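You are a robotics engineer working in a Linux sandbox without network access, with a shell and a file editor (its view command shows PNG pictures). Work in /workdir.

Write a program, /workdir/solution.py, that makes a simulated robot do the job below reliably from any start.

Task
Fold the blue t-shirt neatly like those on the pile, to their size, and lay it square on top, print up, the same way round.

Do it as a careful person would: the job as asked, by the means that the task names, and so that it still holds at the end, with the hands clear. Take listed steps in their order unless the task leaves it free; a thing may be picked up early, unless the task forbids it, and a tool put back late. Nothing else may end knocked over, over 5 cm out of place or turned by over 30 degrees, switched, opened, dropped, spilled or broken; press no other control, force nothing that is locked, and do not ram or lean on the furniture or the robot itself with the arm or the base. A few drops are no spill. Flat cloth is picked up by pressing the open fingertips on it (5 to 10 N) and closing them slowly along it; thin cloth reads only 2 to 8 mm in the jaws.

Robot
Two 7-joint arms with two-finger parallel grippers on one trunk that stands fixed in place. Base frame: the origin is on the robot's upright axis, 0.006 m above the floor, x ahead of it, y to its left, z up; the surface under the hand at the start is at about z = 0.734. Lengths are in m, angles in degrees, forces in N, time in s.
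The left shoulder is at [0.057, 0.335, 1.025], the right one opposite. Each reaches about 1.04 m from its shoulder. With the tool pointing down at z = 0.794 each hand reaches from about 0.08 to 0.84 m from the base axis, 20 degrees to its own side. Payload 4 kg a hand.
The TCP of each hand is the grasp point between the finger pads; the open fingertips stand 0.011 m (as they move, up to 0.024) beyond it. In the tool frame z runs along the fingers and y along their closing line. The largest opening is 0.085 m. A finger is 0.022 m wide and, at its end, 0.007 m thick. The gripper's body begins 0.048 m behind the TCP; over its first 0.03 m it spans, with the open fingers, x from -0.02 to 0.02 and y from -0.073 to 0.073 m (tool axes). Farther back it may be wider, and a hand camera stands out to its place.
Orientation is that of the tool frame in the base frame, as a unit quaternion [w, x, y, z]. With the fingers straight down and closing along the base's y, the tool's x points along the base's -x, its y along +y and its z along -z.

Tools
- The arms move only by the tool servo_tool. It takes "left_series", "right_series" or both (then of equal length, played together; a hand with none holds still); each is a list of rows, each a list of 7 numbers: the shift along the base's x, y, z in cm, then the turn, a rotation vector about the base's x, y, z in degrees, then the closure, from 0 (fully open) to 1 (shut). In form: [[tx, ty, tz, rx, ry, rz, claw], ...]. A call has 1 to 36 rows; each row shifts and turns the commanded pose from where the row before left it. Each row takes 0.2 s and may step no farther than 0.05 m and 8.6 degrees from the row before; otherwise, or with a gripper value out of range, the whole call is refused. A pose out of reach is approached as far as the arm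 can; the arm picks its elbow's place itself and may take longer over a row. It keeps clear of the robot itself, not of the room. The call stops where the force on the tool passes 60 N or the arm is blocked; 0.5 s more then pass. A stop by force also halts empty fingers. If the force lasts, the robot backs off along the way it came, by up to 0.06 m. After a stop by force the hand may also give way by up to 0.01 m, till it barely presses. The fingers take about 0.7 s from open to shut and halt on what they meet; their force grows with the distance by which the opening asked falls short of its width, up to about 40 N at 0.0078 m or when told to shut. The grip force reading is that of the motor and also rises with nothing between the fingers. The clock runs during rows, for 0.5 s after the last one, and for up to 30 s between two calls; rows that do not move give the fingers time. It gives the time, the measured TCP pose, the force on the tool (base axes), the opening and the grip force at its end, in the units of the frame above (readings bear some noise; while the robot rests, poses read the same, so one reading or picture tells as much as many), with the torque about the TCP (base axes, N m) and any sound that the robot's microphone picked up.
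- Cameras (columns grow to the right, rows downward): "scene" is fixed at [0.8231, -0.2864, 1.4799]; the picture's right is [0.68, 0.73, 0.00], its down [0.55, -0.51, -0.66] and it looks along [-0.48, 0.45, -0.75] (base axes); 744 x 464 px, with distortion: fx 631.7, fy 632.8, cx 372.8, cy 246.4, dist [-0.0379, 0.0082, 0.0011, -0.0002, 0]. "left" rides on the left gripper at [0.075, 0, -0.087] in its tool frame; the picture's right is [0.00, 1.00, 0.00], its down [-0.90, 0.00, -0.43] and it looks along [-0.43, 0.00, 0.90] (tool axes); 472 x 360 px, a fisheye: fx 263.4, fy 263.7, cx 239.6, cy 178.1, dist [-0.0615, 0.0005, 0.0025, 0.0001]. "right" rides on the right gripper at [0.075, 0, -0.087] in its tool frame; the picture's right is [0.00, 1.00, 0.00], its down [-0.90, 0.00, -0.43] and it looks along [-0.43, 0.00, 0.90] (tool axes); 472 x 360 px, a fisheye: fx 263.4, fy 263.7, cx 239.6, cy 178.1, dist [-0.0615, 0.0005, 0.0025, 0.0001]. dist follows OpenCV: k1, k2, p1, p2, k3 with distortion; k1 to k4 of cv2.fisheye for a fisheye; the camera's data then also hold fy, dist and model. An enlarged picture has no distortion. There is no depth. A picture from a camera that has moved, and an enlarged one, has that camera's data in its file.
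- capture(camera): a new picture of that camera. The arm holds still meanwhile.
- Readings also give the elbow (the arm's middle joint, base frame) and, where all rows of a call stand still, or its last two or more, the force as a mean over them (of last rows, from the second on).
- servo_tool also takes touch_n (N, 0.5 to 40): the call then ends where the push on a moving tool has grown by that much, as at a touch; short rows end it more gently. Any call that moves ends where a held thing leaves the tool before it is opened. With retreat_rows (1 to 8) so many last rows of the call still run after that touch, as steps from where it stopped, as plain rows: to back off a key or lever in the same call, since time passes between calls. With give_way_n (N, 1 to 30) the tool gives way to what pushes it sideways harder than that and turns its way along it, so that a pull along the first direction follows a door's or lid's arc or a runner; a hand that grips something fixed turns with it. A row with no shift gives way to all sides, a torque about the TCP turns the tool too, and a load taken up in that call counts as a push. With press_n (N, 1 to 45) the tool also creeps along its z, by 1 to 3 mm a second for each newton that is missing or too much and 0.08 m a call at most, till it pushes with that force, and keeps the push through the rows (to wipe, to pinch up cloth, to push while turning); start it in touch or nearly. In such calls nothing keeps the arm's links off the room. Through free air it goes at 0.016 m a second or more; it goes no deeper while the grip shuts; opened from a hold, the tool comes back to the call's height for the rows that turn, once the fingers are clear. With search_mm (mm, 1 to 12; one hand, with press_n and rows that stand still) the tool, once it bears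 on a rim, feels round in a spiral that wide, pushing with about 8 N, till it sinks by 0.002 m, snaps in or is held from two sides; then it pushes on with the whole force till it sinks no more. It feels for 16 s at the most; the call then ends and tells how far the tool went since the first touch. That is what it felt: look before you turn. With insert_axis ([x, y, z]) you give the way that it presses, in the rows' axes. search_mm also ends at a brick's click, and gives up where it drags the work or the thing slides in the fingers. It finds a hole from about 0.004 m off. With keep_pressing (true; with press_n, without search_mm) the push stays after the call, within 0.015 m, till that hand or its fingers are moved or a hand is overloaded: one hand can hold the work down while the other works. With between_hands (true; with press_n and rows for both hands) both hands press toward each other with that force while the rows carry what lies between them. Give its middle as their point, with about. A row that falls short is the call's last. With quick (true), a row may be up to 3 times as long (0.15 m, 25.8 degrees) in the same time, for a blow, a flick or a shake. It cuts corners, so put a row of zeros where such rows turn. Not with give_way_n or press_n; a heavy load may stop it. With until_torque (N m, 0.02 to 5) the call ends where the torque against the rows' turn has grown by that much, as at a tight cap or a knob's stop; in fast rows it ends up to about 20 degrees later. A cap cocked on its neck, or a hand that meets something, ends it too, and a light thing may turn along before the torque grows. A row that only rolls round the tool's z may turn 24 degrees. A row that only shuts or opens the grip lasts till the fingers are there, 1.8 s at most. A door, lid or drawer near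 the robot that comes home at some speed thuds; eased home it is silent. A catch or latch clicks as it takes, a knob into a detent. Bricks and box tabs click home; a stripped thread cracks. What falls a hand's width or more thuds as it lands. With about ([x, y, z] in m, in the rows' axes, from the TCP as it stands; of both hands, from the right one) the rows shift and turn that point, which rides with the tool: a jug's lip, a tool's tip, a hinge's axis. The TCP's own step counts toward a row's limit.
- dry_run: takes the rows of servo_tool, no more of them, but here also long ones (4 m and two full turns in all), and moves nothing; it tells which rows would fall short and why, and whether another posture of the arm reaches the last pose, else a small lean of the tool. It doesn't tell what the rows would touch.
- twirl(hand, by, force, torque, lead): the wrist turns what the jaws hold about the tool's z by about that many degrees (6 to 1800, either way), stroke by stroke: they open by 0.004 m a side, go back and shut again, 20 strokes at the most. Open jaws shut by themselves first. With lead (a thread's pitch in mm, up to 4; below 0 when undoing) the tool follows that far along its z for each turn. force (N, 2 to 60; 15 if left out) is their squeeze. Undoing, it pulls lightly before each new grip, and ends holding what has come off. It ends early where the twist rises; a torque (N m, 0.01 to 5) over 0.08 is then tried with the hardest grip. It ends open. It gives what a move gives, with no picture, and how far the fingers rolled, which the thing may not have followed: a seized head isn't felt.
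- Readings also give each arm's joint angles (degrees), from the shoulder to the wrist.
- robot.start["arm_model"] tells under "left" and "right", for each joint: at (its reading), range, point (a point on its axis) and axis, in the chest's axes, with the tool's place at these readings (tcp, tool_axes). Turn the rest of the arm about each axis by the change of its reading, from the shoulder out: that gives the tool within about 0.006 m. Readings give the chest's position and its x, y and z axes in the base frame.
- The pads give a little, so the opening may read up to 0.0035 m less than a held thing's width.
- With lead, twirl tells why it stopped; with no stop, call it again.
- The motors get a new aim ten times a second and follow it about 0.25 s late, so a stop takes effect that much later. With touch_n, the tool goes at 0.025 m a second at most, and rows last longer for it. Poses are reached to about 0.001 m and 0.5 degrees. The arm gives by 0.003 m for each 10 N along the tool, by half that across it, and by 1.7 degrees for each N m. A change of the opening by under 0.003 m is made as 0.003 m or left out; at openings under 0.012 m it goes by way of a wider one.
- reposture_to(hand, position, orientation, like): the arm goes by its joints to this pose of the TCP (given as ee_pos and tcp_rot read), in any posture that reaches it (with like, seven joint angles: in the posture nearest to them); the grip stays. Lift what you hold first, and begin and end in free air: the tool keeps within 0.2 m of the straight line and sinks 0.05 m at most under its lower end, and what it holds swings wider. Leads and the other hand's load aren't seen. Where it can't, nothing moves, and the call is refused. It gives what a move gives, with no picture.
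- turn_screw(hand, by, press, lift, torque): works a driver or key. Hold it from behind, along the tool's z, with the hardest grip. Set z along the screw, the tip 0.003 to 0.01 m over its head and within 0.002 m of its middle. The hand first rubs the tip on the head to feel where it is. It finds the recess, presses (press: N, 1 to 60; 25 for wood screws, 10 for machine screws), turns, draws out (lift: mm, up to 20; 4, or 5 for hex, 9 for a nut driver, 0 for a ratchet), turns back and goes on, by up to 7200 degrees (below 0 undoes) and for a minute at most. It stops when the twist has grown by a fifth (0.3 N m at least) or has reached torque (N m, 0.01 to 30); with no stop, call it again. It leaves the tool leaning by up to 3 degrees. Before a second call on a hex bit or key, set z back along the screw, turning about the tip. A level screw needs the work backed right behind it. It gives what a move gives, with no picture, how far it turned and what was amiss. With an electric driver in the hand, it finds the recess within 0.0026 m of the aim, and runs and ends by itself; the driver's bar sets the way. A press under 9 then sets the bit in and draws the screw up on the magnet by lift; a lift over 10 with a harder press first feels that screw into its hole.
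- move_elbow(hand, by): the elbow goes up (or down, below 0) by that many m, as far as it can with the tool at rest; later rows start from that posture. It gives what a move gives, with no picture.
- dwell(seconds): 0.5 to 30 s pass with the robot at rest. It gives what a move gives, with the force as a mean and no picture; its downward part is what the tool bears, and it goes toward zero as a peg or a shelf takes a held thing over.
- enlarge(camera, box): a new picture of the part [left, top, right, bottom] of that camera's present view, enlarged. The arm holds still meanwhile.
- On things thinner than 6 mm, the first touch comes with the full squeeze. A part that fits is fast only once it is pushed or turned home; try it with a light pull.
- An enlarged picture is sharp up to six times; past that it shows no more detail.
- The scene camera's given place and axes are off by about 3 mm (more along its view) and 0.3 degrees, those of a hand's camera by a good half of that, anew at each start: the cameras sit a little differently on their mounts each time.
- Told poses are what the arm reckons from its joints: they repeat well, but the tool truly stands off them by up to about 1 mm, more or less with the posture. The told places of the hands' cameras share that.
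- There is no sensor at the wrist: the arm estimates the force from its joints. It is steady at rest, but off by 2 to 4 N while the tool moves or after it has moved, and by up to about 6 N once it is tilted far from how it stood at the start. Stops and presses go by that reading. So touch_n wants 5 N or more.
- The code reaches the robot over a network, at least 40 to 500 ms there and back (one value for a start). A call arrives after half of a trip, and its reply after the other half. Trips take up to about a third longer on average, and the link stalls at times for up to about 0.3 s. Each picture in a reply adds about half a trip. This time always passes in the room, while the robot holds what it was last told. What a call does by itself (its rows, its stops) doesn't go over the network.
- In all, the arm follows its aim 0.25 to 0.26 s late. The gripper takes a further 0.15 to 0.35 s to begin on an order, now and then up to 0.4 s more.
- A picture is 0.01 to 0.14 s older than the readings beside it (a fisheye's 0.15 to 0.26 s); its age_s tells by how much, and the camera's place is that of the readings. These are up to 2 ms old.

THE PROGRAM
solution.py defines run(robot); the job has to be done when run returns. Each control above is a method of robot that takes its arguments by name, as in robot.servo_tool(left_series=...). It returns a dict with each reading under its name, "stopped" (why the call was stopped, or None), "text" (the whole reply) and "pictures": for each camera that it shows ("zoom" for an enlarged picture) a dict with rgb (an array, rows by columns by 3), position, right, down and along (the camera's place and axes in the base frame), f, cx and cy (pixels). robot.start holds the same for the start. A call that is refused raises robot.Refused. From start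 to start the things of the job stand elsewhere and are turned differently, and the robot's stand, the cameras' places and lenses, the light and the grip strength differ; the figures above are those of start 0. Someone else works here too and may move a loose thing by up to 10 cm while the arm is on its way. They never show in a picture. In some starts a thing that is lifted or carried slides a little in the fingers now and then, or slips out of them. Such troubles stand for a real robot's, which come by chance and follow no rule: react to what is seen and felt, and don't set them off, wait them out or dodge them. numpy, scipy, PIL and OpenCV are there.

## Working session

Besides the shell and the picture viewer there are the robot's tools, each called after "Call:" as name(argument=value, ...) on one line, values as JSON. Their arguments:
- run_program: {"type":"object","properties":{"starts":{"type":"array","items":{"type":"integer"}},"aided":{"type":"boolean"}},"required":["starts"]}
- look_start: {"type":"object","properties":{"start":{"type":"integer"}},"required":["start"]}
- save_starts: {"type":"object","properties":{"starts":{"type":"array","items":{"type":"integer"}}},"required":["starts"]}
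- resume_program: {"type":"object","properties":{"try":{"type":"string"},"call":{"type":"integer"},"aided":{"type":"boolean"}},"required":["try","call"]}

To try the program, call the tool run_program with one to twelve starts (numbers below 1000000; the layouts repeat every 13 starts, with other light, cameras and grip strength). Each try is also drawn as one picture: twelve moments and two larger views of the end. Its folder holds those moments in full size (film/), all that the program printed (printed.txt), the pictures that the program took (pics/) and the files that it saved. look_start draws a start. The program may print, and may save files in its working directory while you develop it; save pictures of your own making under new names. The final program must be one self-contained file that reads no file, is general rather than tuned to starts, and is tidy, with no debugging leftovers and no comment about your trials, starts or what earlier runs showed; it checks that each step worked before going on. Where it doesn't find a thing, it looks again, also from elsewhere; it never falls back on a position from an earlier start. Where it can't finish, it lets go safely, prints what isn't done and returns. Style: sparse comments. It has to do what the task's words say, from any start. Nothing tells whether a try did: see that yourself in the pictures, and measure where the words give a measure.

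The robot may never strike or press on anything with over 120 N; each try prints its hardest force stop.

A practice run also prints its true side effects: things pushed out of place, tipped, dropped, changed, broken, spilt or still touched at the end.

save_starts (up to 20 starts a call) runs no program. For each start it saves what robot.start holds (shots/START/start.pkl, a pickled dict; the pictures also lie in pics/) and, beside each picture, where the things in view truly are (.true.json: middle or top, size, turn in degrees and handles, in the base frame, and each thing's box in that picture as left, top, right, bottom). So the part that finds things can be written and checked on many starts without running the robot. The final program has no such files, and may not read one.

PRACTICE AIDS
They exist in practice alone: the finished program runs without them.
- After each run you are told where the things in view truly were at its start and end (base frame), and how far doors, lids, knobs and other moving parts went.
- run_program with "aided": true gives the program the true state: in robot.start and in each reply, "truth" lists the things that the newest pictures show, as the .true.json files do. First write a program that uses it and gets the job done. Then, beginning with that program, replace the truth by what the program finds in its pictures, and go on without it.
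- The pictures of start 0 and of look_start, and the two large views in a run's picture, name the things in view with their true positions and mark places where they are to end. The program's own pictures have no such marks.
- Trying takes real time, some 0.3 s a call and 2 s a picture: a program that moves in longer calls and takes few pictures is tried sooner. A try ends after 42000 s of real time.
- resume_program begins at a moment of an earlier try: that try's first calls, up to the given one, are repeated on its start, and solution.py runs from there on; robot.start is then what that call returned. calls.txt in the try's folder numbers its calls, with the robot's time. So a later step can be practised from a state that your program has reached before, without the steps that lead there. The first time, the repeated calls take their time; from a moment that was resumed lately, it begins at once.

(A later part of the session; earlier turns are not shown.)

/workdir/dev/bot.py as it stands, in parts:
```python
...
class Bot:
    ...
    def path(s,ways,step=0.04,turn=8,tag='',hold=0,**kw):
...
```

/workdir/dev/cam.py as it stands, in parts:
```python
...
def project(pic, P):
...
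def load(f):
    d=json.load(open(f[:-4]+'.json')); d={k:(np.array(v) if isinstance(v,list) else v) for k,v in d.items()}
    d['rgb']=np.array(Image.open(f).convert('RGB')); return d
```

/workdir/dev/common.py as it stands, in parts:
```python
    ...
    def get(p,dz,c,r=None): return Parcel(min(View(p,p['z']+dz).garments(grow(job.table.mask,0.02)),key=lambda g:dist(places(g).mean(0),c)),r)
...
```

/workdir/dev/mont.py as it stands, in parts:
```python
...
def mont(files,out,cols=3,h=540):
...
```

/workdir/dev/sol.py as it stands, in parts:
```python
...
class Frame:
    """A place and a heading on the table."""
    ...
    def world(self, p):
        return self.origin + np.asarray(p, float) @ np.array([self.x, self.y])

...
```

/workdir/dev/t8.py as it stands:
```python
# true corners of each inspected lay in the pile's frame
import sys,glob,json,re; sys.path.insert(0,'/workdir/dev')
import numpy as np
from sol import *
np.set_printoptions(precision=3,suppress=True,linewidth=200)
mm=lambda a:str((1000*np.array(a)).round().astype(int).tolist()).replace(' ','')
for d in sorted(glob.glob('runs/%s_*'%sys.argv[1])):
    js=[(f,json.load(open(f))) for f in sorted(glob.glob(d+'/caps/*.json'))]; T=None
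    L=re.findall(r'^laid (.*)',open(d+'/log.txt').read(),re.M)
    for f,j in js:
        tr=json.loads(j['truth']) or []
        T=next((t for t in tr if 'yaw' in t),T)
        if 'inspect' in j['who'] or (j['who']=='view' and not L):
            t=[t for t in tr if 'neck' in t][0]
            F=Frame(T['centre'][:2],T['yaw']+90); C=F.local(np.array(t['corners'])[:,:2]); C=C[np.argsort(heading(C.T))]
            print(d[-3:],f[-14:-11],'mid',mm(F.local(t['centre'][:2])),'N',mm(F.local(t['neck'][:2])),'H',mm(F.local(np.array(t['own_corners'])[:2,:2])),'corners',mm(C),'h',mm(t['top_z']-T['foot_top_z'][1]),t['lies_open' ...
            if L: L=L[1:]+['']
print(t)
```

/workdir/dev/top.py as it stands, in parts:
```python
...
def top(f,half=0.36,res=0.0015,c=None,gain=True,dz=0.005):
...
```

Call:
run_program(starts=[452,465,478,1032,1071,1004,1043,1069,500001,454,444,1045], aided=true)

```text
start 452: the program ran to its end; ended at 483 s after 176 calls; force stops 0; side effects: none; picture: runs/025_start452/film.png
truly, at the start (base frame, m): blue t-shirt middle [0.626, -0.237, 0.756], its own corners (two of the hem, then the upper outer ends) [[0.644, -0.235, 0.732], [0.59, -0.197, 0.732], [0.555, -0.173, 0.736], [0.716, -0.276, 0.731]], the middle of its top edge [0.578, -0.132, 0.732], 24% lying open; folded blue t-shirt middle [0.641, -0.68, 0.762], turned -62.0 degrees
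truly, at the end (base frame, m): blue t-shirt middle [0.645, -0.706, 0.784], its own corners (two of the hem, then the upper outer ends) [[0.711, -0.619, 0.782], [0.74, -0.701, 0.784], [0.64, -0.649, 0.782], [0.683, -0.737, 0.785]], the middle of its top edge [0.732, -0.647, 0.78], 27% lying open; folded blue t-shirt middle [0.652, -0.686, 0.762], turned -64.0 degrees; folded blue t-shirt middle [0.655, -0.671, 0.74], turned -61.0 degrees
home None

start 465: the program ran to its end; ended at 421 s after 170 calls; force stops 0; side effects: none; picture: runs/025_start465/film.png
truly, at the start (base frame, m): blue t-shirt middle [0.626, -0.236, 0.758], its own corners (two of the hem, then the upper outer ends) [[0.644, -0.235, 0.734], [0.59, -0.197, 0.734], [0.555, -0.173, 0.738], [0.716, -0.276, 0.734]], the middle of its top edge [0.578, -0.132, 0.734], 24% lying open; folded blue t-shirt middle [0.642, -0.68, 0.764], turned -62.0 degrees; folded blue t-shirt middle [0.648, -0.674, 0.743], turned -65.0 degrees
truly, at the end (base frame, m): blue t-shirt middle [0.634, -0.683, 0.786], its own corners (two of the hem, then the upper outer ends) [[0.697, -0.592, 0.785], [0.718, -0.662, 0.78], [0.65, -0.637, 0.78], [0.66, -0.709, 0.785]], the middle of its top edge [0.72, -0.618, 0.776], 29% lying open; folded blue t-shirt middle [0.647, -0.67, 0.764], turned -62.0 degrees; folded blue t-shirt middle [0.65, -0.655, 0.743], turned -60.0 degrees
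home None

start 478: the program ran to its end; ended at 467 s after 175 calls; force stops 0; side effects: none; picture: runs/025_start478/film.png
truly, at the start (base frame, m): blue t-shirt middle [0.626, -0.237, 0.77], its own corners (two of the hem, then the upper outer ends) [[0.644, -0.235, 0.745], [0.59, -0.197, 0.745], [0.555, -0.173, 0.749], [0.716, -0.276, 0.745]], the middle of its top edge [0.578, -0.132, 0.746], 24% lying open; folded blue t-shirt middle [0.641, -0.68, 0.775], turned -62.0 degrees
truly, at the end (base frame, m): blue t-shirt middle [0.636, -0.698, 0.799], its own corners (two of the hem, then the upper outer ends) [[0.687, -0.618, 0.787], [0.736, -0.707, 0.787], [0.659, -0.638, 0.799], [0.689, -0.701, 0.795]], the middle of its top edge [0.744, -0.641, 0.787], 29% lying open; folded blue t-shirt middle [0.644, -0.683, 0.775], turned -65.0 degrees; folded blue t-shirt middle [0.651, -0.673, 0.754], turned -62.0 degrees
FAILED the shirt is not square on the pile
home None

start 1032: the program ran to its end; ended at 367 s after 148 calls; force stops 0; side effects: none; picture: runs/025_start1032/film.png
truly, at the start (base frame, m): blue t-shirt middle [0.504, -0.194, 0.761], its own corners (two of the hem, then the upper outer ends) [[0.521, -0.203, 0.736], [0.495, -0.141, 0.736], [0.478, -0.102, 0.74], [0.559, -0.275, 0.736]], the middle of its top edge [0.519, -0.08, 0.736], 24% lying open; folded blue t-shirt middle [0.397, -0.62, 0.766], turned -87.0 degrees; folded blue t-shirt middle [0.409, -0.61, 0.745], turned -90.0 degrees
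truly, at the end (base frame, m): blue t-shirt middle [0.387, -0.62, 0.789], its own corners (two of the hem, then the upper outer ends) [[0.484, -0.571, 0.796], [0.478, -0.631, 0.784], [0.42, -0.572, 0.787], [0.418, -0.658, 0.79]], the middle of its top edge [0.485, -0.609, 0.794], 26% lying open; folded blue t-shirt middle [0.397, -0.62, 0.766], turned -87.0 degrees; folded blue t-shirt middle [0.409, -0.61, 0.745], turned -90.0 degrees

start 1071: the program ran to its end; ended at 387 s after 170 calls; force stops 0; side effects: none; picture: runs/025_start1071/film.png
truly, at the start (base frame, m): blue t-shirt middle [0.504, -0.194, 0.761], its own corners (two of the hem, then the upper outer ends) [[0.521, -0.203, 0.737], [0.495, -0.141, 0.737], [0.478, -0.102, 0.741], [0.559, -0.275, 0.737]], the middle of its top edge [0.519, -0.08, 0.737], 24% lying open; folded blue t-shirt middle [0.397, -0.62, 0.767], turned -87.0 degrees; folded blue t-shirt middle [0.409, -0.61, 0.746], turned -90.0 degrees
truly, at the end (base frame, m): blue t-shirt middle [0.386, -0.616, 0.789], its own corners (two of the hem, then the upper outer ends) [[0.47, -0.572, 0.789], [0.466, -0.647, 0.792], [0.413, -0.565, 0.788], [0.421, -0.659, 0.791]], the middle of its top edge [0.485, -0.608, 0.779], 27% lying open; folded blue t-shirt middle [0.398, -0.615, 0.767], turned -86.0 degrees; folded blue t-shirt middle [0.411, -0.6, 0.746], turned -84.0 degrees
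home None

start 1004: the program ran to its end; ended at 398 s after 146 calls; force stops 0; side effects: none; picture: runs/025_start1004/film.png
truly, at the start (base frame, m): blue t-shirt middle [0.525, -0.075, 0.756], its own corners (two of the hem, then the upper outer ends) [[0.543, -0.083, 0.732], [0.513, -0.023, 0.732], [0.493, 0.015, 0.736], [0.586, -0.153, 0.731]], the middle of its top edge [0.533, 0.04, 0.732], 24% lying open; folded blue t-shirt middle [0.452, -0.383, 0.762], turned -69.0 degrees; folded blue t-shirt middle [0.458, -0.379, 0.74], turned -71.0 degrees
truly, at the end (base frame, m): blue t-shirt middle [0.438, -0.384, 0.783], its own corners (two of the hem, then the upper outer ends) [[0.511, -0.314, 0.782], [0.524, -0.378, 0.782], [0.451, -0.333, 0.781], [0.474, -0.422, 0.785]], the middle of its top edge [0.54, -0.339, 0.774], 29% lying open; folded blue t-shirt middle [0.452, -0.383, 0.762], turned -69.0 degrees; folded blue t-shirt middle [0.458, -0.379, 0.74], turned -71.0 degrees

start 1043: the program ran to its end; ended at 179 s after 69 calls; force stops 0; side effects: none; picture: runs/025_start1043/film.png
truly, at the start (base frame, m): blue t-shirt middle [0.537, 0.025, 0.769], its own corners (two of the hem, then the upper outer ends) [[0.554, 0.017, 0.744], [0.524, 0.077, 0.745], [0.505, 0.114, 0.749], [0.598, -0.053, 0.744]], the middle of its top edge [0.545, 0.139, 0.745], 24% lying open; folded blue t-shirt middle [0.463, -0.283, 0.774], turned -69.0 degrees; folded blue t-shirt middle [0.47, -0.28, 0.753], turned -71.0 degrees
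truly, at the end (base frame, m): blue t-shirt middle [0.505, 0.163, 0.756], its own corners (two of the hem, then the upper outer ends) [[0.45, 0.054, 0.745], [0.474, -0.105, 0.764], [0.478, 0.246, 0.763], [0.536, 0.231, 0.744]], the middle of its top edge [0.506, 0.333, 0.745], 41% lying open; folded blue t-shirt middle [0.463, -0.283, 0.774], turned -69.0 degrees; folded blue t-shirt middle [0.47, -0.28, 0.753], turned -71.0 degrees
FAILED right hand out of reach, approached as far as the arm can

start 1069: the program ran to its end; ended at 79 s after 34 calls; force stops 0; side effects: none; picture: runs/025_start1069/film.png
truly, at the start (base frame, m): blue t-shirt middle [0.879, -0.066, 0.768], its own corners (two of the hem, then the upper outer ends) [[0.896, -0.074, 0.744], [0.866, -0.014, 0.744], [0.847, 0.023, 0.748], [0.94, -0.144, 0.743]], the middle of its top edge [0.886, 0.049, 0.744], 24% lying open; folded blue t-shirt middle [0.805, -0.374, 0.774], turned -69.0 degrees; folded blue t-shirt middle [0.812, -0.37, 0.752], turned -71.0 degrees
truly, at the end (base frame, m): blue t-shirt middle [0.879, -0.066, 0.768], its own corners (two of the hem, then the upper outer ends) [[0.896, -0.074, 0.744], [0.866, -0.014, 0.744], [0.847, 0.023, 0.748], [0.94, -0.144, 0.743]], the middle of its top edge [0.886, 0.049, 0.744], 24% lying open; folded blue t-shirt middle [0.805, -0.374, 0.774], turned -69.0 degrees; folded blue t-shirt middle [0.812, -0.37, 0.752], turned -71.0 degrees
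FAILED the table is out of reach

start 500001: the program ran to its end; ended at 400 s after 153 calls; force stops 0; side effects: none; picture: runs/025_start500001/film.png
truly, at the start (base frame, m): blue t-shirt middle [0.522, 0.113, 0.772], its own corners (two of the hem, then the upper outer ends) [[0.538, 0.102, 0.748], [0.516, 0.166, 0.748], [0.502, 0.205, 0.752], [0.572, 0.027, 0.747]], the middle of its top edge [0.545, 0.225, 0.748], 24% lying open; folded blue t-shirt middle [0.516, -0.233, 0.778], turned -80.0 degrees; folded blue t-shirt middle [0.526, -0.221, 0.757], turned -82.0 degrees
truly, at the end (base frame, m): blue t-shirt middle [0.498, -0.249, 0.8], its own corners (two of the hem, then the upper outer ends) [[0.576, -0.192, 0.798], [0.587, -0.241, 0.794], [0.501, -0.194, 0.797], [0.519, -0.293, 0.802]], the middle of its top edge [0.599, -0.223, 0.795], 27% lying open; folded blue t-shirt middle [0.516, -0.233, 0.778], turned -80.0 degrees; folded blue t-shirt middle [0.526, -0.221, 0.757], turned -82.0 degrees
FAILED the shirt is not square on the pile

start 454: the program ran to its end; ended at 362 s after 149 calls; force stops 0; side effects: none; picture: runs/025_start454/film.png
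truly, at the start (base frame, m): blue t-shirt middle [0.623, -0.055, 0.761], its own corners (two of the hem, then the upper outer ends) [[0.64, -0.062, 0.736], [0.609, -0.003, 0.736], [0.589, 0.034, 0.74], [0.686, -0.131, 0.736]], the middle of its top edge [0.628, 0.06, 0.736], 24% lying open; folded blue t-shirt middle [0.688, -0.302, 0.766], turned -94.0 degrees; folded blue t-shirt middle [0.698, -0.304, 0.745], turned -97.0 degrees
truly, at the end (base frame, m): blue t-shirt middle [0.693, -0.304, 0.789], its own corners (two of the hem, then the upper outer ends) [[0.794, -0.264, 0.787], [0.775, -0.324, 0.786], [0.721, -0.262, 0.786], [0.706, -0.349, 0.789]], the middle of its top edge [0.803, -0.305, 0.779], 27% lying open; folded blue t-shirt middle [0.688, -0.302, 0.766], turned -94.0 degrees; folded blue t-shirt middle [0.698, -0.304, 0.745], turned -97.0 degrees
FAILED the shirt is not square on the pile

start 444: the program ran to its end; ended at 413 s after 146 calls; force stops 0; side effects: none; picture: runs/025_start444/film.png
truly, at the start (base frame, m): blue t-shirt middle [0.603, -0.016, 0.758], its own corners (two of the hem, then the upper outer ends) [[0.618, -0.027, 0.734], [0.603, 0.038, 0.734], [0.593, 0.079, 0.738], [0.644, -0.106, 0.734]], the middle of its top edge [0.637, 0.094, 0.734], 24% lying open; folded blue t-shirt middle [0.52, -0.366, 0.764], turned -96.0 degrees; folded blue t-shirt middle [0.53, -0.364, 0.743], turned -99.0 degrees
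truly, at the end (base frame, m): blue t-shirt middle [0.507, -0.363, 0.787], its own corners (two of the hem, then the upper outer ends) [[0.602, -0.329, 0.781], [0.582, -0.412, 0.779], [0.54, -0.32, 0.788], [0.517, -0.408, 0.786]], the middle of its top edge [0.621, -0.373, 0.776], 28% lying open; folded blue t-shirt middle [0.52, -0.366, 0.764], turned -96.0 degrees; folded blue t-shirt middle [0.53, -0.364, 0.743], turned -99.0 degrees

start 1045: the program ran to its end; ended at 80 s after 35 calls; force stops 0; side effects: none; picture: runs/025_start1045/film.png
truly, at the start (base frame, m): blue t-shirt middle [0.641, 0.275, 0.771], its own corners (two of the hem, then the upper outer ends) [[0.659, 0.28, 0.747], [0.598, 0.305, 0.747], [0.558, 0.321, 0.751], [0.738, 0.256, 0.746]], the middle of its top edge [0.572, 0.366, 0.747], 24% lying open
truly, at the end (base frame, m): blue t-shirt middle [0.641, 0.275, 0.771], its own corners (two of the hem, then the upper outer ends) [[0.659, 0.28, 0.747], [0.598, 0.305, 0.747], [0.558, 0.321, 0.751], [0.738, 0.256, 0.746]], the middle of its top edge [0.572, 0.366, 0.747], 24% lying open; folded blue t-shirt middle [0.868, -0.102, 0.777], turned -42.0 degrees; folded blue t-shirt middle [0.87, -0.086, 0.756], turned -45.0 degrees
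FAILED the table is out of reach
```

```bash
cd /workdir; python3 dev/t8.py 025 | head -n -1; python3 dev/t11.py 025 | sed 's/ z\[[^ ]*//g; s/ w\[[^ ]*//; s/025_start//'; grep -E '^(slide|home \[)' runs/025*/log.txt | cut -c11-; cat > dev/lay.py <<'E'
# lay.py RUN size [starts]: each inspected lay with the pile's true outline
import sys,glob,json,re,os; sys.path.insert(0,'/workdir/dev')
import numpy as np, cv2
from top import top; from mont import mont
from sol import Frame
run,h=sys.argv[1],int(sys.argv[2]); ims=[]
for s in sys.argv[3:] or sorted((d.split('start')[1] for d in glob.glob(f'/workdir/runs/{run}_start*')),key=int):
    T=None
    for f in sorted(glob.glob(f'/workdir/runs/{run}_start{s}/caps/*.png')):
        j=json.load(open(f[:-4]+'.json')); tr=json.loads(j['truth']) or []
        T=next((t for t in tr if 'yaw' in t),T)
        if not re.search(os.environ.get('W','inspect|return_pile'),j['who']): continue
        c=np.array(T['centre'][:2]); im=top(f,0.16,0.32/h,dz=0.05,c=c); t=[t for t in tr if 'neck' in t][0]
        px=lambda q:tuple(((c+0.16-q[:2])[::-1]/(0.32/h)).astype(int).tolist())
        cv2.polylines(im,[np.array([px(q) for q in Frame(c,T['yaw']+90).world(np.array([[1,1],[-1,1],[-1,-1],[1,-1]])*[0.1145,0.0945])])],True,(255,0,0))
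        for q in t['corners']: cv2.circle(im,px(np.array(q)),2,(255,255,0),-1)
        ims.append(im)
mont(ims,'/workdir/v/m.png',int(os.environ.get('C',5)),h)
E
python3 dev/lay.py 025 320
```

```text
004 140 mid [-13,4] N [98,10] H [[80,43],[69,-21]] corners [[-108,-92],[94,-74],[94,92],[-112,98]] h 32 0.29 [0.01  0.965 0.    0.006 0.004]
032 142 mid [-10,1] N [88,6] H [[89,44],[80,-15]] corners [[-97,-95],[96,-85],[88,91],[-104,88]] h 43 0.26 [ 0.009  0.958  0.     0.    -0.006]
043 069 mid [199,401] N [261,560] H [[109,319],[74,162]] corners [[360,474],[74,162],[207,578],[56,219]] h -2 0.41 
045 035 mid [128,421] N [150,533] H [[144,411],[122,473]] corners [[208,313],[182,522],[52,355],[26,477]] h 32 0.24 
069 034 mid [179,261] N [227,366] H [[192,247],[186,314]] corners [[230,137],[256,346],[89,216],[93,340]] h 32 0.24 
071 154 mid [-11,3] N [89,4] H [[77,40],[67,-34]] corners [[-105,-87],[92,-80],[96,94],[-105,92]] h 38 0.27 [ 0.012  0.963 -1.     0.008 -0.004]
444 140 mid [-13,2] N [101,4] H [[78,45],[66,-39]] corners [[-109,-94],[92,-86],[94,90],[-101,97]] h 37 0.28 [0.011 0.945 0.    0.004 0.   ]
452 148 mid [-15,-12] N [89,0] H [[84,35],[72,-51]] corners [[-97,-113],[99,-84],[84,89],[-118,72]] h 33 0.27 [ 0.02   0.882  6.    -0.012 -0.02 ]
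454 140 mid [5,-2] N [115,5] H [[103,45],[88,-16]] corners [[-81,-96],[110,-85],[109,89],[-79,92]] h 38 0.27 [ 0.014  0.965  1.     0.024 -0.002]
465 152 mid [-17,-2] N [90,15] H [[81,49],[68,-23]] corners [[-107,-106],[87,-84],[80,102],[-114,93]] h 32 0.29 [ 0.012  0.945  3.    -0.002  0.   ]
478 147 mid [-13,-7] N [109,-4] H [[67,41],[72,-60]] corners [[-108,-104],[104,-88],[90,96],[-118,73]] h 35 0.29 [ 0.016  0.96   2.     0.014 -0.024]
001 144 mid [-21,-13] N [83,-5] H [[66,30],[69,-20]] corners [[-105,-109],[94,-79],[78,83],[-118,69]] h 35 0.27 [ 0.024  0.951  6.    -0.012 -0.02 ]
1004 cam 0.236 mid100 N-mid 120 N[219,-3] front[209,208] hem[193,184] -> mid97 N-mid 111 N[208,2] front[207,202] hem[191,179] w[190,167]
1032 cam 0.236 mid95 N-mid 118 N[213,9] front[204,206] hem[190,184] -> mid90 N-mid 99 N[189,3] front[191,193] hem[191,180] w[183,176]
1071 cam 0.239 mid95 N-mid 122 N[217,6] front[210,204] hem[181,178] -> mid94 N-mid 99 N[194,2] front[197,201] hem[182,172] w[179,174]
444 cam 0.237 mid98 N-mid 123 N[221,-3] front[212,207] hem[185,178] -> mid91 N-mid 114 N[206,11] front[195,201] hem[180,173] w[191,176]
452 cam 0.229 mid93 N-mid 117 N[210,-1] front[205,198] hem[189,177] -> mid93 N-mid 105 N[197,-1] front[198,202] hem[196,175] w[186,173]
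454 cam 0.236 mid98 N-mid 118 N[217,-2] front[209,206] hem[194,187] -> mid85 N-mid 110 N[194,9] front[188,191] hem[182,168] w[188,173]
465 cam 0.239 mid94 N-mid 120 N[214,-18] front[206,204] hem[185,178] -> mid93 N-mid 107 N[201,14] front[194,195] hem[193,177] w[199,186]
478 cam 0.246 mid100 N-mid 130 N[230,8] front[221,218] hem[166,178] -> mid100 N-mid 122 N[222,-2] front[212,209] hem[183,182] w[178,184]
500001 cam 0.237 mid95 N-mid 118 N[213,18] front[201,208] hem[186,183] -> mid91 N-mid 104 N[195,1] front[200,196] hem[181,179] w[179,163]
tart1071/log.txt:slide 0 0.12 90 [0. 0.]
tart1071/log.txt:slide 1 -0.134 90 [  4.418 -39.755]
tart1071/log.txt:home [0.001 0.003] 2.0
tart452/log.txt:slide 2 0.24 90 [  8.342 -15.708]
tart452/log.txt:slide 0 -0.262 90 [ 20.721 -34.215]
tart452/log.txt:slide 0 -0.262 90 [ 20.721 -34.215]
tart452/log.txt:home [ 0.004 -0.016] 4.9
tart465/log.txt:slide 3 0.24 90 [  8.525 -16.187]
tart465/log.txt:slide 0 -0.262 90 [ 20.041 -34.617]
tart465/log.txt:home [0.002 0.002] 4.0
tart478/log.txt:slide 3 0.24 90 [  8.7   -16.465]
tart478/log.txt:slide 0 -0.259 90 [ 20.174 -34.54 ]
tart478/log.txt:slide 0 -0.259 90 [ 20.174 -34.54 ]
tart478/log.txt:home [ 0.    -0.013] 2.3
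```

View /workdir/v/m.png

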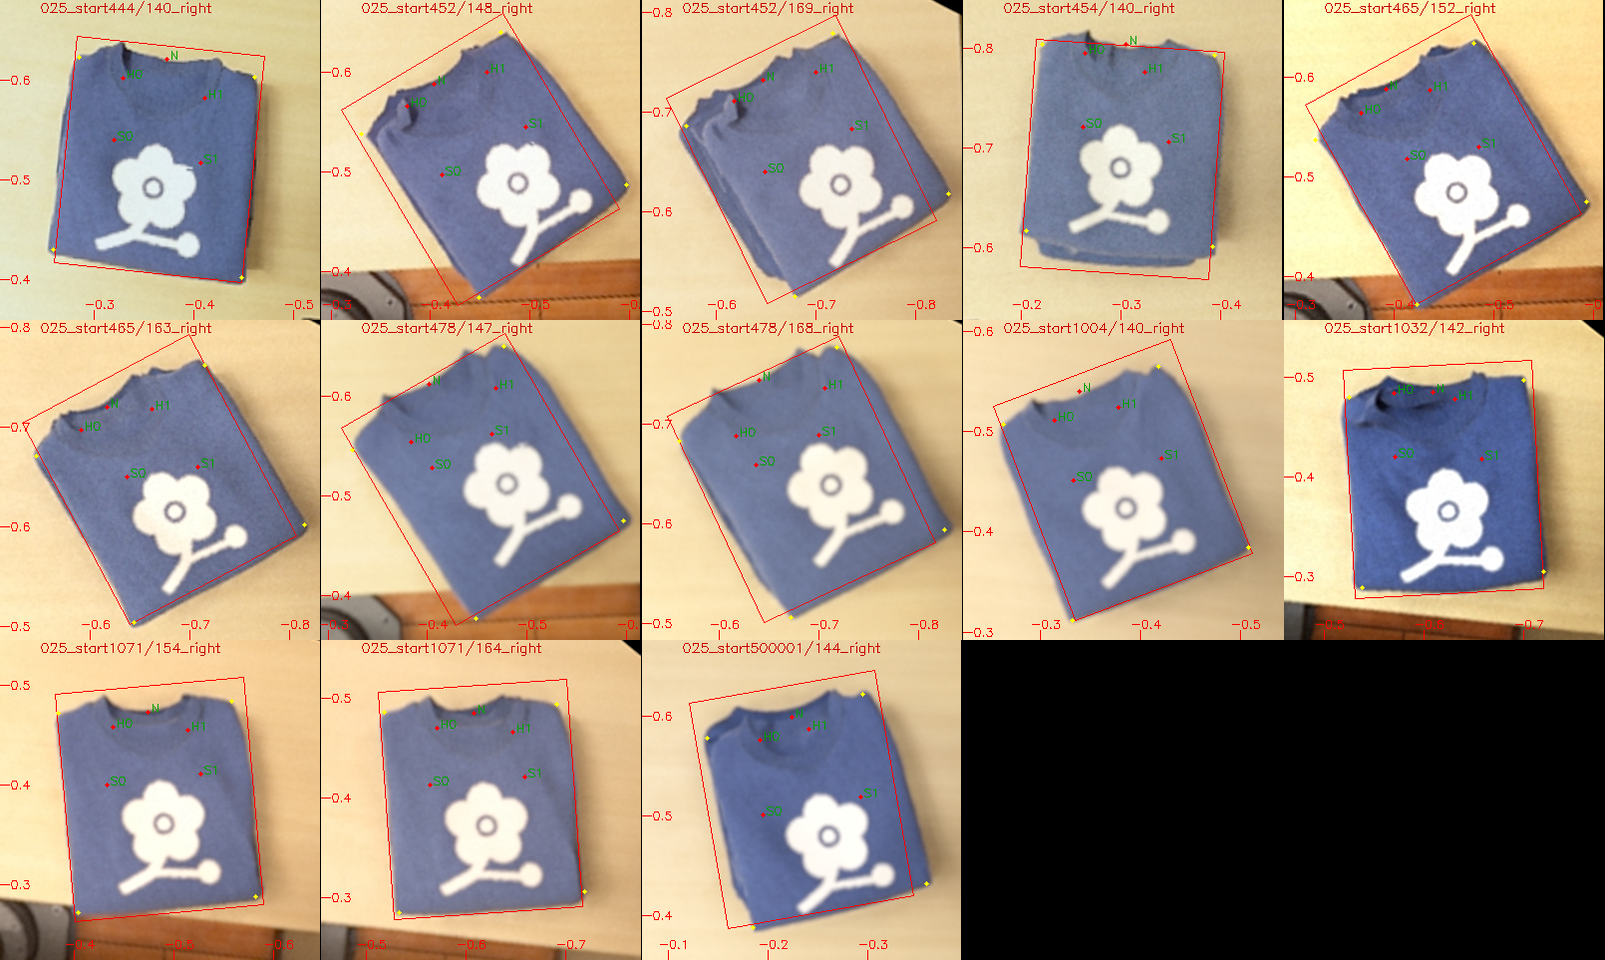

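```bash
cd /workdir && grep -A9 -m1 '^slide 0 -0.26' runs/025_start452/log.txt | cut -c1-260 | sed 's/persist.//' | tail -8; grep -E '^(shirt|spread|trail)' runs/025_start1043/log.txt; grep -B3 -A5 '^FAILED' runs/025_start1043/log.txt | cut -c1-330| sed 's/persist.//;s/attempt.//'; grep -E 'feel|^pile' runs/025_start1069/log.txt | cut -c1-150 | tail -6
```

```text
#151 return_pile/slide_pile/travel t=399.8 real=4488 L[0.551 0.551 1.25 ] F[1 2 0] w85.3 g0 q34,39 R[ 0.433 -0.324  0.889] F[ 1  3 -4] w85.3 g0 q49,-114 e-0.12 
#152 return_pile/slide_pile/raise_elbow/reposture t=402.9 real=4490 R[ 0.433 -0.324  0.889] F[ 2  4 -2] w85.3 g0 q1,-141 e-0.23 
#153 return_pile/slide_pile t=405.1 real=4491 R[ 0.433 -0.324  0.751] F[ 2  2 -3] w85.3 g0 q20,-174 e-0.10 
#154 return_pile/slide_pile t=411.1 real=4548 R[ 0.593 -0.583  0.761] F[-3 12 13] w87.6 g2 q68,-143 e-0.14 
#155 return_pile/slide_pile t=412.3 real=4555 R[ 0.571 -0.552  0.804] F[ 1  2 -2] w85.3 g0 q68,-148 e-0.12 stopped in row 3 (right hand): the held thing left the tool; the commanded pose is now the measured one
FAILED stopped in row 3 (right hand): the held thing left the tool; the commanded pose is now the measured one
#156 put_down t=413.3 real=4555 L[0.551 0.551 1.25 ] F[ 2  4 -1] w85.3 g0 q34,40 R[ 0.571 -0.553  0.803] F[ 1  2 -2] w85.3 g0 q68,-149 e-0.13 
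#157 put_down/part t=415.6 real=4557 L[0.551 0.582 1.251] F[ 0  1 -1] w85.3 g0 q34,41 R[ 0.572 -0.581  0.95 ] F[ 1  3 -2] w85.3 g0 q86,-168 e-0.13 
shirt 0.24 0.41 False [] 35
trail left 8
shirt 0.35 0.46 False [] 180
spread 23 ['left', 'right'] [ True  True]
shirt 0.61 0.51 False [-1] -68
spread 109 ['left', 'right'] [ True  True]
trail left 12
#52 flatten/<genexpr>/spread_by_side/spread/shake t=137.8 real=1376 L[0.404 0.332 1.258] F[1 0 2] w2.9 g12 q-4,97 R[0.361 0.01  1.332] F[0 2 1] w2.9 g44 q-15,32 e-0.28 
#53 flatten/<genexpr>/spread_by_side/spread/follow t=142.5 real=1472 L[0.229 0.355 1.156] F[ 1 -2  1] w2.9 g12 q1,105 R[0.177 0.035 1.253] F[0 2 0] w2.9 g44 q-68,-9 e-0.29  right hand out of reach, approached as far as the arm can: row 6 (row 6: the arm would meet the robot's body; short by 0.021 m and 1.0 degree
#54 flatten/<genexpr>/spread_by_side/spread/follow t=143.4 real=1491 L[0.229 0.355 1.114] F[ 2 -3  2] w2.9 g12 q2,106 R[0.176 0.035 1.252] F[ 0  2 -1] w2.9 g44 q-68,-9 e-0.29  right hand out of reach, approached as far as the arm can: row 1 (row 1: the arm would meet the robot's body; short by 0.044 m and 2.0 deg
FAILED right hand out of reach, approached as far as the arm can
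#55 put_down t=144.7 real=1515 R[0.176 0.035 1.252] F[0 1 0] w29.5 g0 q-68,-9 e-0.29 
#56 put_down/part t=145.6 real=1533 L[0.234 0.386 1.114] F[ 1 -1  1] w2.9 g12 q5,112 R[0.176 0.035 1.252] F[0 1 0] w29.5 g0 q-68,-9 e-0.29  right hand out of reach, approached as far as the arm can: row 1 (row 1: the arm would meet the robot's body; short by 0.03 m and 0.0 degrees)
#57 put_down/plan_trail/step_aside/travel t=149.4 real=1600 L[0.234 0.386 1.114] F[ 1 -1  1] w2.9 g11 q5,112 R[ 0.55  -0.349  1.251] F[0 1 0] w85.2 g0 q-1,10 e-0.35 
trail left 12
#58 put_down/trail/follow t=154.6 real=1704 L[0.539 0.298 1.346] F[-1  0  0] w2.9 g11 q17,-34 e-0.35 
pile [ 0.04   0.803 -0.372 21.384  0.223  0.181  0.919]
#19 persist/attempt/survey/feel t=49.1 real=44 R[ 0.798 -0.371  0.847] F[-2 -1  2] w42.3 g0 q26,12 e-0.30 
#20 persist/attempt/survey/feel t=53.8 real=48 R[ 0.798 -0.371  0.806] F[-1 -1  3] w42.3 g0 q25,13 e-0.30 stopped in row 20 (right hand): the force on
#21 persist/attempt/survey/feel t=56.2 real=53 R[ 0.798 -0.371  0.804] F[-3  0  5] w42.3 g1 q25,13 e-0.30 
#22 persist/attempt/survey/feel t=58.5 real=56 R[ 0.798 -0.371  0.921] F[-1  0  2] w42.3 g0 q26,9 e-0.31 
pile [ 0.038  0.802 -0.371 21.2    0.223  0.182  0.923]
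```

```bash
cd /workdir && grep -hE 'slide_pile t=' runs/025_start{452,465,478,1071}/log.txt | sed -E 's/#[0-9]+ [a-z_\/]*\/([a-z]+)_pile\/slide_pile t=[0-9.]+ real=[0-9]+/\1/' | cut -c1-70 | paste - - -; grep -l "robot's body" runs/0[12]*/log.txt | tr '\n' ' '; grep -h "robot's body" runs/0{1[4-9],2}*/log.txt | sed -E 's/t=[0-9.]+ real=[0-9]+//; s/out of reach.*//' | cut -c1-200; ls runs/025_start1043/film runs/025_start452/film | tr '\n' ' '; python3 - <<'E'
from PIL import Image; import glob
a=Image.open(sorted(glob.glob('runs/025_start1043/film/*'))[-3]); b=Image.open(sorted(glob.glob('runs/025_start452/film/*'))[-2])
m=Image.new('RGB',(1200,450)); m.paste(a.resize((600,450)),(0,0)); m.paste(b.resize((600,450)),(600,0)); m.save('v/m.png')
E
```

```text
fetch R[ 0.702 -0.797  0.75 ] F[1 1 0] w85.3 g0 q27,-24 e-0.52 	fetch R[ 0.567 -0.545  0.751] F[ 2 -1  0] w85.3 g1 q28,-27 e-0.33 	fetch R[ 0.586 -0.58   0.892] F[ 0  2 -2] w85.3 g0 q35,-28 e-0.33 
return R[ 0.433 -0.324  0.751] F[ 2  2 -3] w85.3 g0 q20,-174 e-0.10 	return R[ 0.593 -0.583  0.761] F[-3 12 13] w87.6 g2 q68,-143 e-0.14 	return R[ 0.571 -0.552  0.804] F[ 1  2 -2] w85.3 g0 q68,-148 e-0.12 st
return R[ 0.433 -0.324  0.752] F[ 4  2 -3] w85.3 g0 q19,-175 e-0.10 	return R[ 0.592 -0.586  0.752] F[0 4 1] w85.3 g0 q67,-144 e-0.14 	return R[ 0.57  -0.552  0.889] F[ 2  3 -4] w85.3 g0 q82,-164 e-0.11 
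fetch R[ 0.702 -0.797  0.753] F[ 0 -1  0] w84.8 g0 q27,-24 e-0.52 	fetch R[ 0.569 -0.545  0.753] F[ 0 -3  2] w85.2 g0 q29,-28 e-0.32 	fetch R[ 0.587 -0.581  0.895] F[-1  0  0] w84.8 g0 q36,-29 e-0.33 
return R[ 0.438 -0.318  0.753] F[-2  0  0] w85.2 g0 q8,-172 e-0.13 	return R[ 0.594 -0.58   0.763] F[-6  8 15] w87.1 g3 q17,-156 e-0.33 	return R[ 0.571 -0.548  0.891] F[ 0  0 -1] w85.2 g0 q0,-116 e-0.36 
fetch R[ 0.705 -0.798  0.764] F[-1  2  2] w85.2 g0 q3,-33 e-0.55 	fetch R[ 0.572 -0.546  0.764] F[-1  0  2] w85.2 g0 q13,-57 e-0.38 	fetch R[ 0.591 -0.582  0.905] F[2 2 2] w85.2 g0 q7,-50 e-0.40 
return R[ 0.44  -0.321  0.763] F[-1  2  4] w85.2 g0 q38,-152 e-0.04 	return R[ 0.593 -0.582  0.769] F[-3  8 13] w87.6 g4 q57,-139 e-0.18 	return R[ 0.572 -0.549  0.786] F[0 1 3] w85.2 g0 q55,-139 e-0.17 stopp
return R[ 0.44  -0.322  0.766] F[1 3 3] w85.2 g0 q31,-158 e-0.07 	return R[ 0.594 -0.584  0.767] F[-2  5  6] w85.2 g1 q54,-141 e-0.19 	return R[ 0.573 -0.55   0.904] F[1 1 3] w85.2 g0 q10,-108 e-0.34 
fetch R[ 0.401 -0.755  0.753] F[0 0 2] w85.2 g0 q2,-34 e-0.59 	fetch R[ 0.392 -0.59   0.752] F[0 0 0] w85.2 g0 q3,-46 e-0.50 	fetch R[ 0.394 -0.63   0.898] F[-1  0  0] w85.2 g0 q3,-44 e-0.46 
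return R[ 0.365 -0.336  0.757] F[ 1 -1  0] w85.2 g0 q24,-152 e-0.08 	return R[ 0.385 -0.512  0.761] F[ 0  5 11] w87.2 g3 q54,-152 e-0.10 	return R[ 0.381 -0.474  0.895] F[ 0 -3 -2] w85.2 g0 q34,-131 e-0.23 
runs/017_start307/log.txt runs/025_start1043/log.txt #58 flatten/spread_by_side/spread/follow  L[0.189 0.361 1.202] F[ 0 -5  1] w3.7 g8 q-3,108 R[0.181 0.038 1.28 ] F[0 4 0] w3.7 g40 q-32,6 e-0.29  right hand 
#53 persist/attempt/flatten/<genexpr>/spread_by_side/spread/follow  L[0.229 0.355 1.156] F[ 1 -2  1] w2.9 g12 q1,105 R[0.177 0.035 1.253] F[0 2 0] w2.9 g44 q-68,-9 e-0.29  right hand 
#54 persist/attempt/flatten/<genexpr>/spread_by_side/spread/follow  L[0.229 0.355 1.114] F[ 2 -3  2] w2.9 g12 q2,106 R[0.176 0.035 1.252] F[ 0  2 -1] w2.9 g44 q-68,-9 e-0.29  right hand 
#56 persist/put_down/part  L[0.234 0.386 1.114] F[ 1 -1  1] w2.9 g12 q5,112 R[0.176 0.035 1.252] F[0 1 0] w29.5 g0 q-68,-9 e-0.29  right hand 
runs/025_start1043/film: 00_0s.png 01_19s.png 02_37s.png 03_51s.png 04_63s.png 05_78s.png 06_95s.png 07_111s.png 08_126s.png 09_143s.png 10_173s.png 11_179s.png  runs/025_start452/film: 00_0s.png 01_29s.png 02_55s.png 03_71s.png 04_102s.png 05_129s.png 06_166s.png 07_221s.png 08_279s.png 09_328s.png 10_411s.png 11_483s.png 
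```

View /workdir/v/m.png

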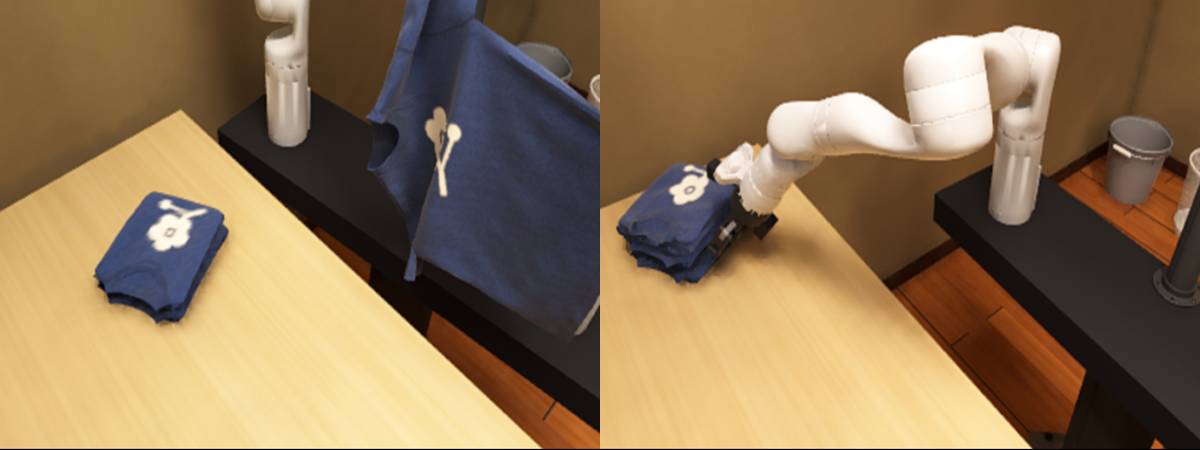

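```bash
cd /workdir && python3 - <<'E'
import sys,glob,json; sys.path.insert(0,'dev')
from cam import *
from PIL import Image
ims=[]
for f in sorted(glob.glob('shots/*/pics/000_*.png'))+sorted(glob.glob('runs/02*/caps/*_scene.png')):
    p=json.load(open(f[:-4]+'.json')); P=np.array([0,0,1.2]); d=P-p['position']
    if d@p['along']/np.linalg.norm(d)<0.5: continue
    u,v=project(p,P)
    if 0<u<2*p['cx'] and 0<v<2*p['cy']: ims.append((v,f))
print(len(ims),sorted(ims)[-5:])
E
grep -E 'spread/follow' runs/0{16,17,18,2?}_*/log.txt | grep -E 'short' | sed -E 's/t=[0-9.]+ real=[0-9]+//; s/log.txt.*spread.follow//; s/F\[[^]]*\] w[0-9.]+ g[0-9]+//g; s/hand out of reach, approached as far as the arm can//' | cut -c6-230; grep -A3 "robot's body" runs/017_start307/log.txt | cut -c1-400 | tail -3
```

```text
3 [(np.float64(39.01109652718844), 'shots/18/pics/000_scene.png'), (np.float64(53.954023468637445), 'runs/020_start353/caps/147_scene.png'), (np.float64(87.6730517128741), 'shots/1038/pics/000_scene.png')]
017_start307/  L[0.189 0.361 1.202]  q-3,108 R[0.181 0.038 1.28 ]  q-32,6 e-0.29  right : row 5 (row 5: the arm would meet the robot's body; short by 0.012 m and 0.0 degrees)
025_start1043/  L[0.229 0.355 1.156]  q1,105 R[0.177 0.035 1.253]  q-68,-9 e-0.29  right : row 6 (row 6: the arm would meet the robot's body; short by 0.021 m and 1.0 degrees)
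025_start1043/  L[0.229 0.355 1.114]  q2,106 R[0.176 0.035 1.252]  q-68,-9 e-0.29  right : row 1 (row 1: the arm would meet the robot's body; short by 0.044 m and 2.0 degrees)
Traceback (most recent call last):
  File "solution.py", line 968, in run
    try: experiment(job,robot.num,robot)
```

```bash
cd /workdir && python3 - <<'E'
import sys,glob,json; sys.path.insert(0,'dev')
from cam import *
from PIL import Image
out=[]
for f in ['shots/1038/pics/000_scene.png','runs/020_start353/caps/147_scene.png']:
    p=load(f); im=p['rgb'].copy()
    for z in np.arange(0.8,1.5,0.1):
        for x in (0,0.1,0.2):
            u=project(p,[x,0,z]).astype(int); cv2.circle(im,tuple(u.tolist()),2,(255,0,0),-1)
        cv2.putText(im,f'{z:.1f}',tuple(u.tolist()),0,0.4,(0,255,0))
    out.append(im[:330])
Image.fromarray(np.hstack(out)).save('v/m.png')
E
grep -E '^#5[0-3] ' runs/025_start1043/log.txt | cut -c1-190; sed -n 53p runs/025_start1043/calls.txt | cut -c1-300
```

```text
#50 persist/attempt/flatten/<genexpr>/spread_by_side/spread/pinch/seize/close_on t=129.9 real=1201 L[0.42  0.243 0.769] F[-1  0  6] w2.9 g12 q-1,54 R[ 0.45  -0.055  0.772] F[2 2 5] w2.9 g44 
#51 persist/attempt/flatten/<genexpr>/spread_by_side/spread/follow t=133.5 real=1290 L[0.405 0.332 1.258] F[0 0 1] w2.9 g12 q-4,97 R[0.363 0.01  1.33 ] F[ 1  2 -1] w2.9 g44 q-18,33 e-0.28 
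#52 persist/attempt/flatten/<genexpr>/spread_by_side/spread/shake t=137.8 real=1376 L[0.404 0.332 1.258] F[1 0 2] w2.9 g12 q-4,97 R[0.361 0.01  1.332] F[0 2 1] w2.9 g44 q-15,32 e-0.28 
#53 persist/attempt/flatten/<genexpr>/spread_by_side/spread/follow t=142.5 real=1472 L[0.229 0.355 1.156] F[ 1 -2  1] w2.9 g12 q1,105 R[0.177 0.035 1.253] F[0 2 0] w2.9 g44 q-68,-9 e-0.29  r
53 142.5 s servo_tool
```

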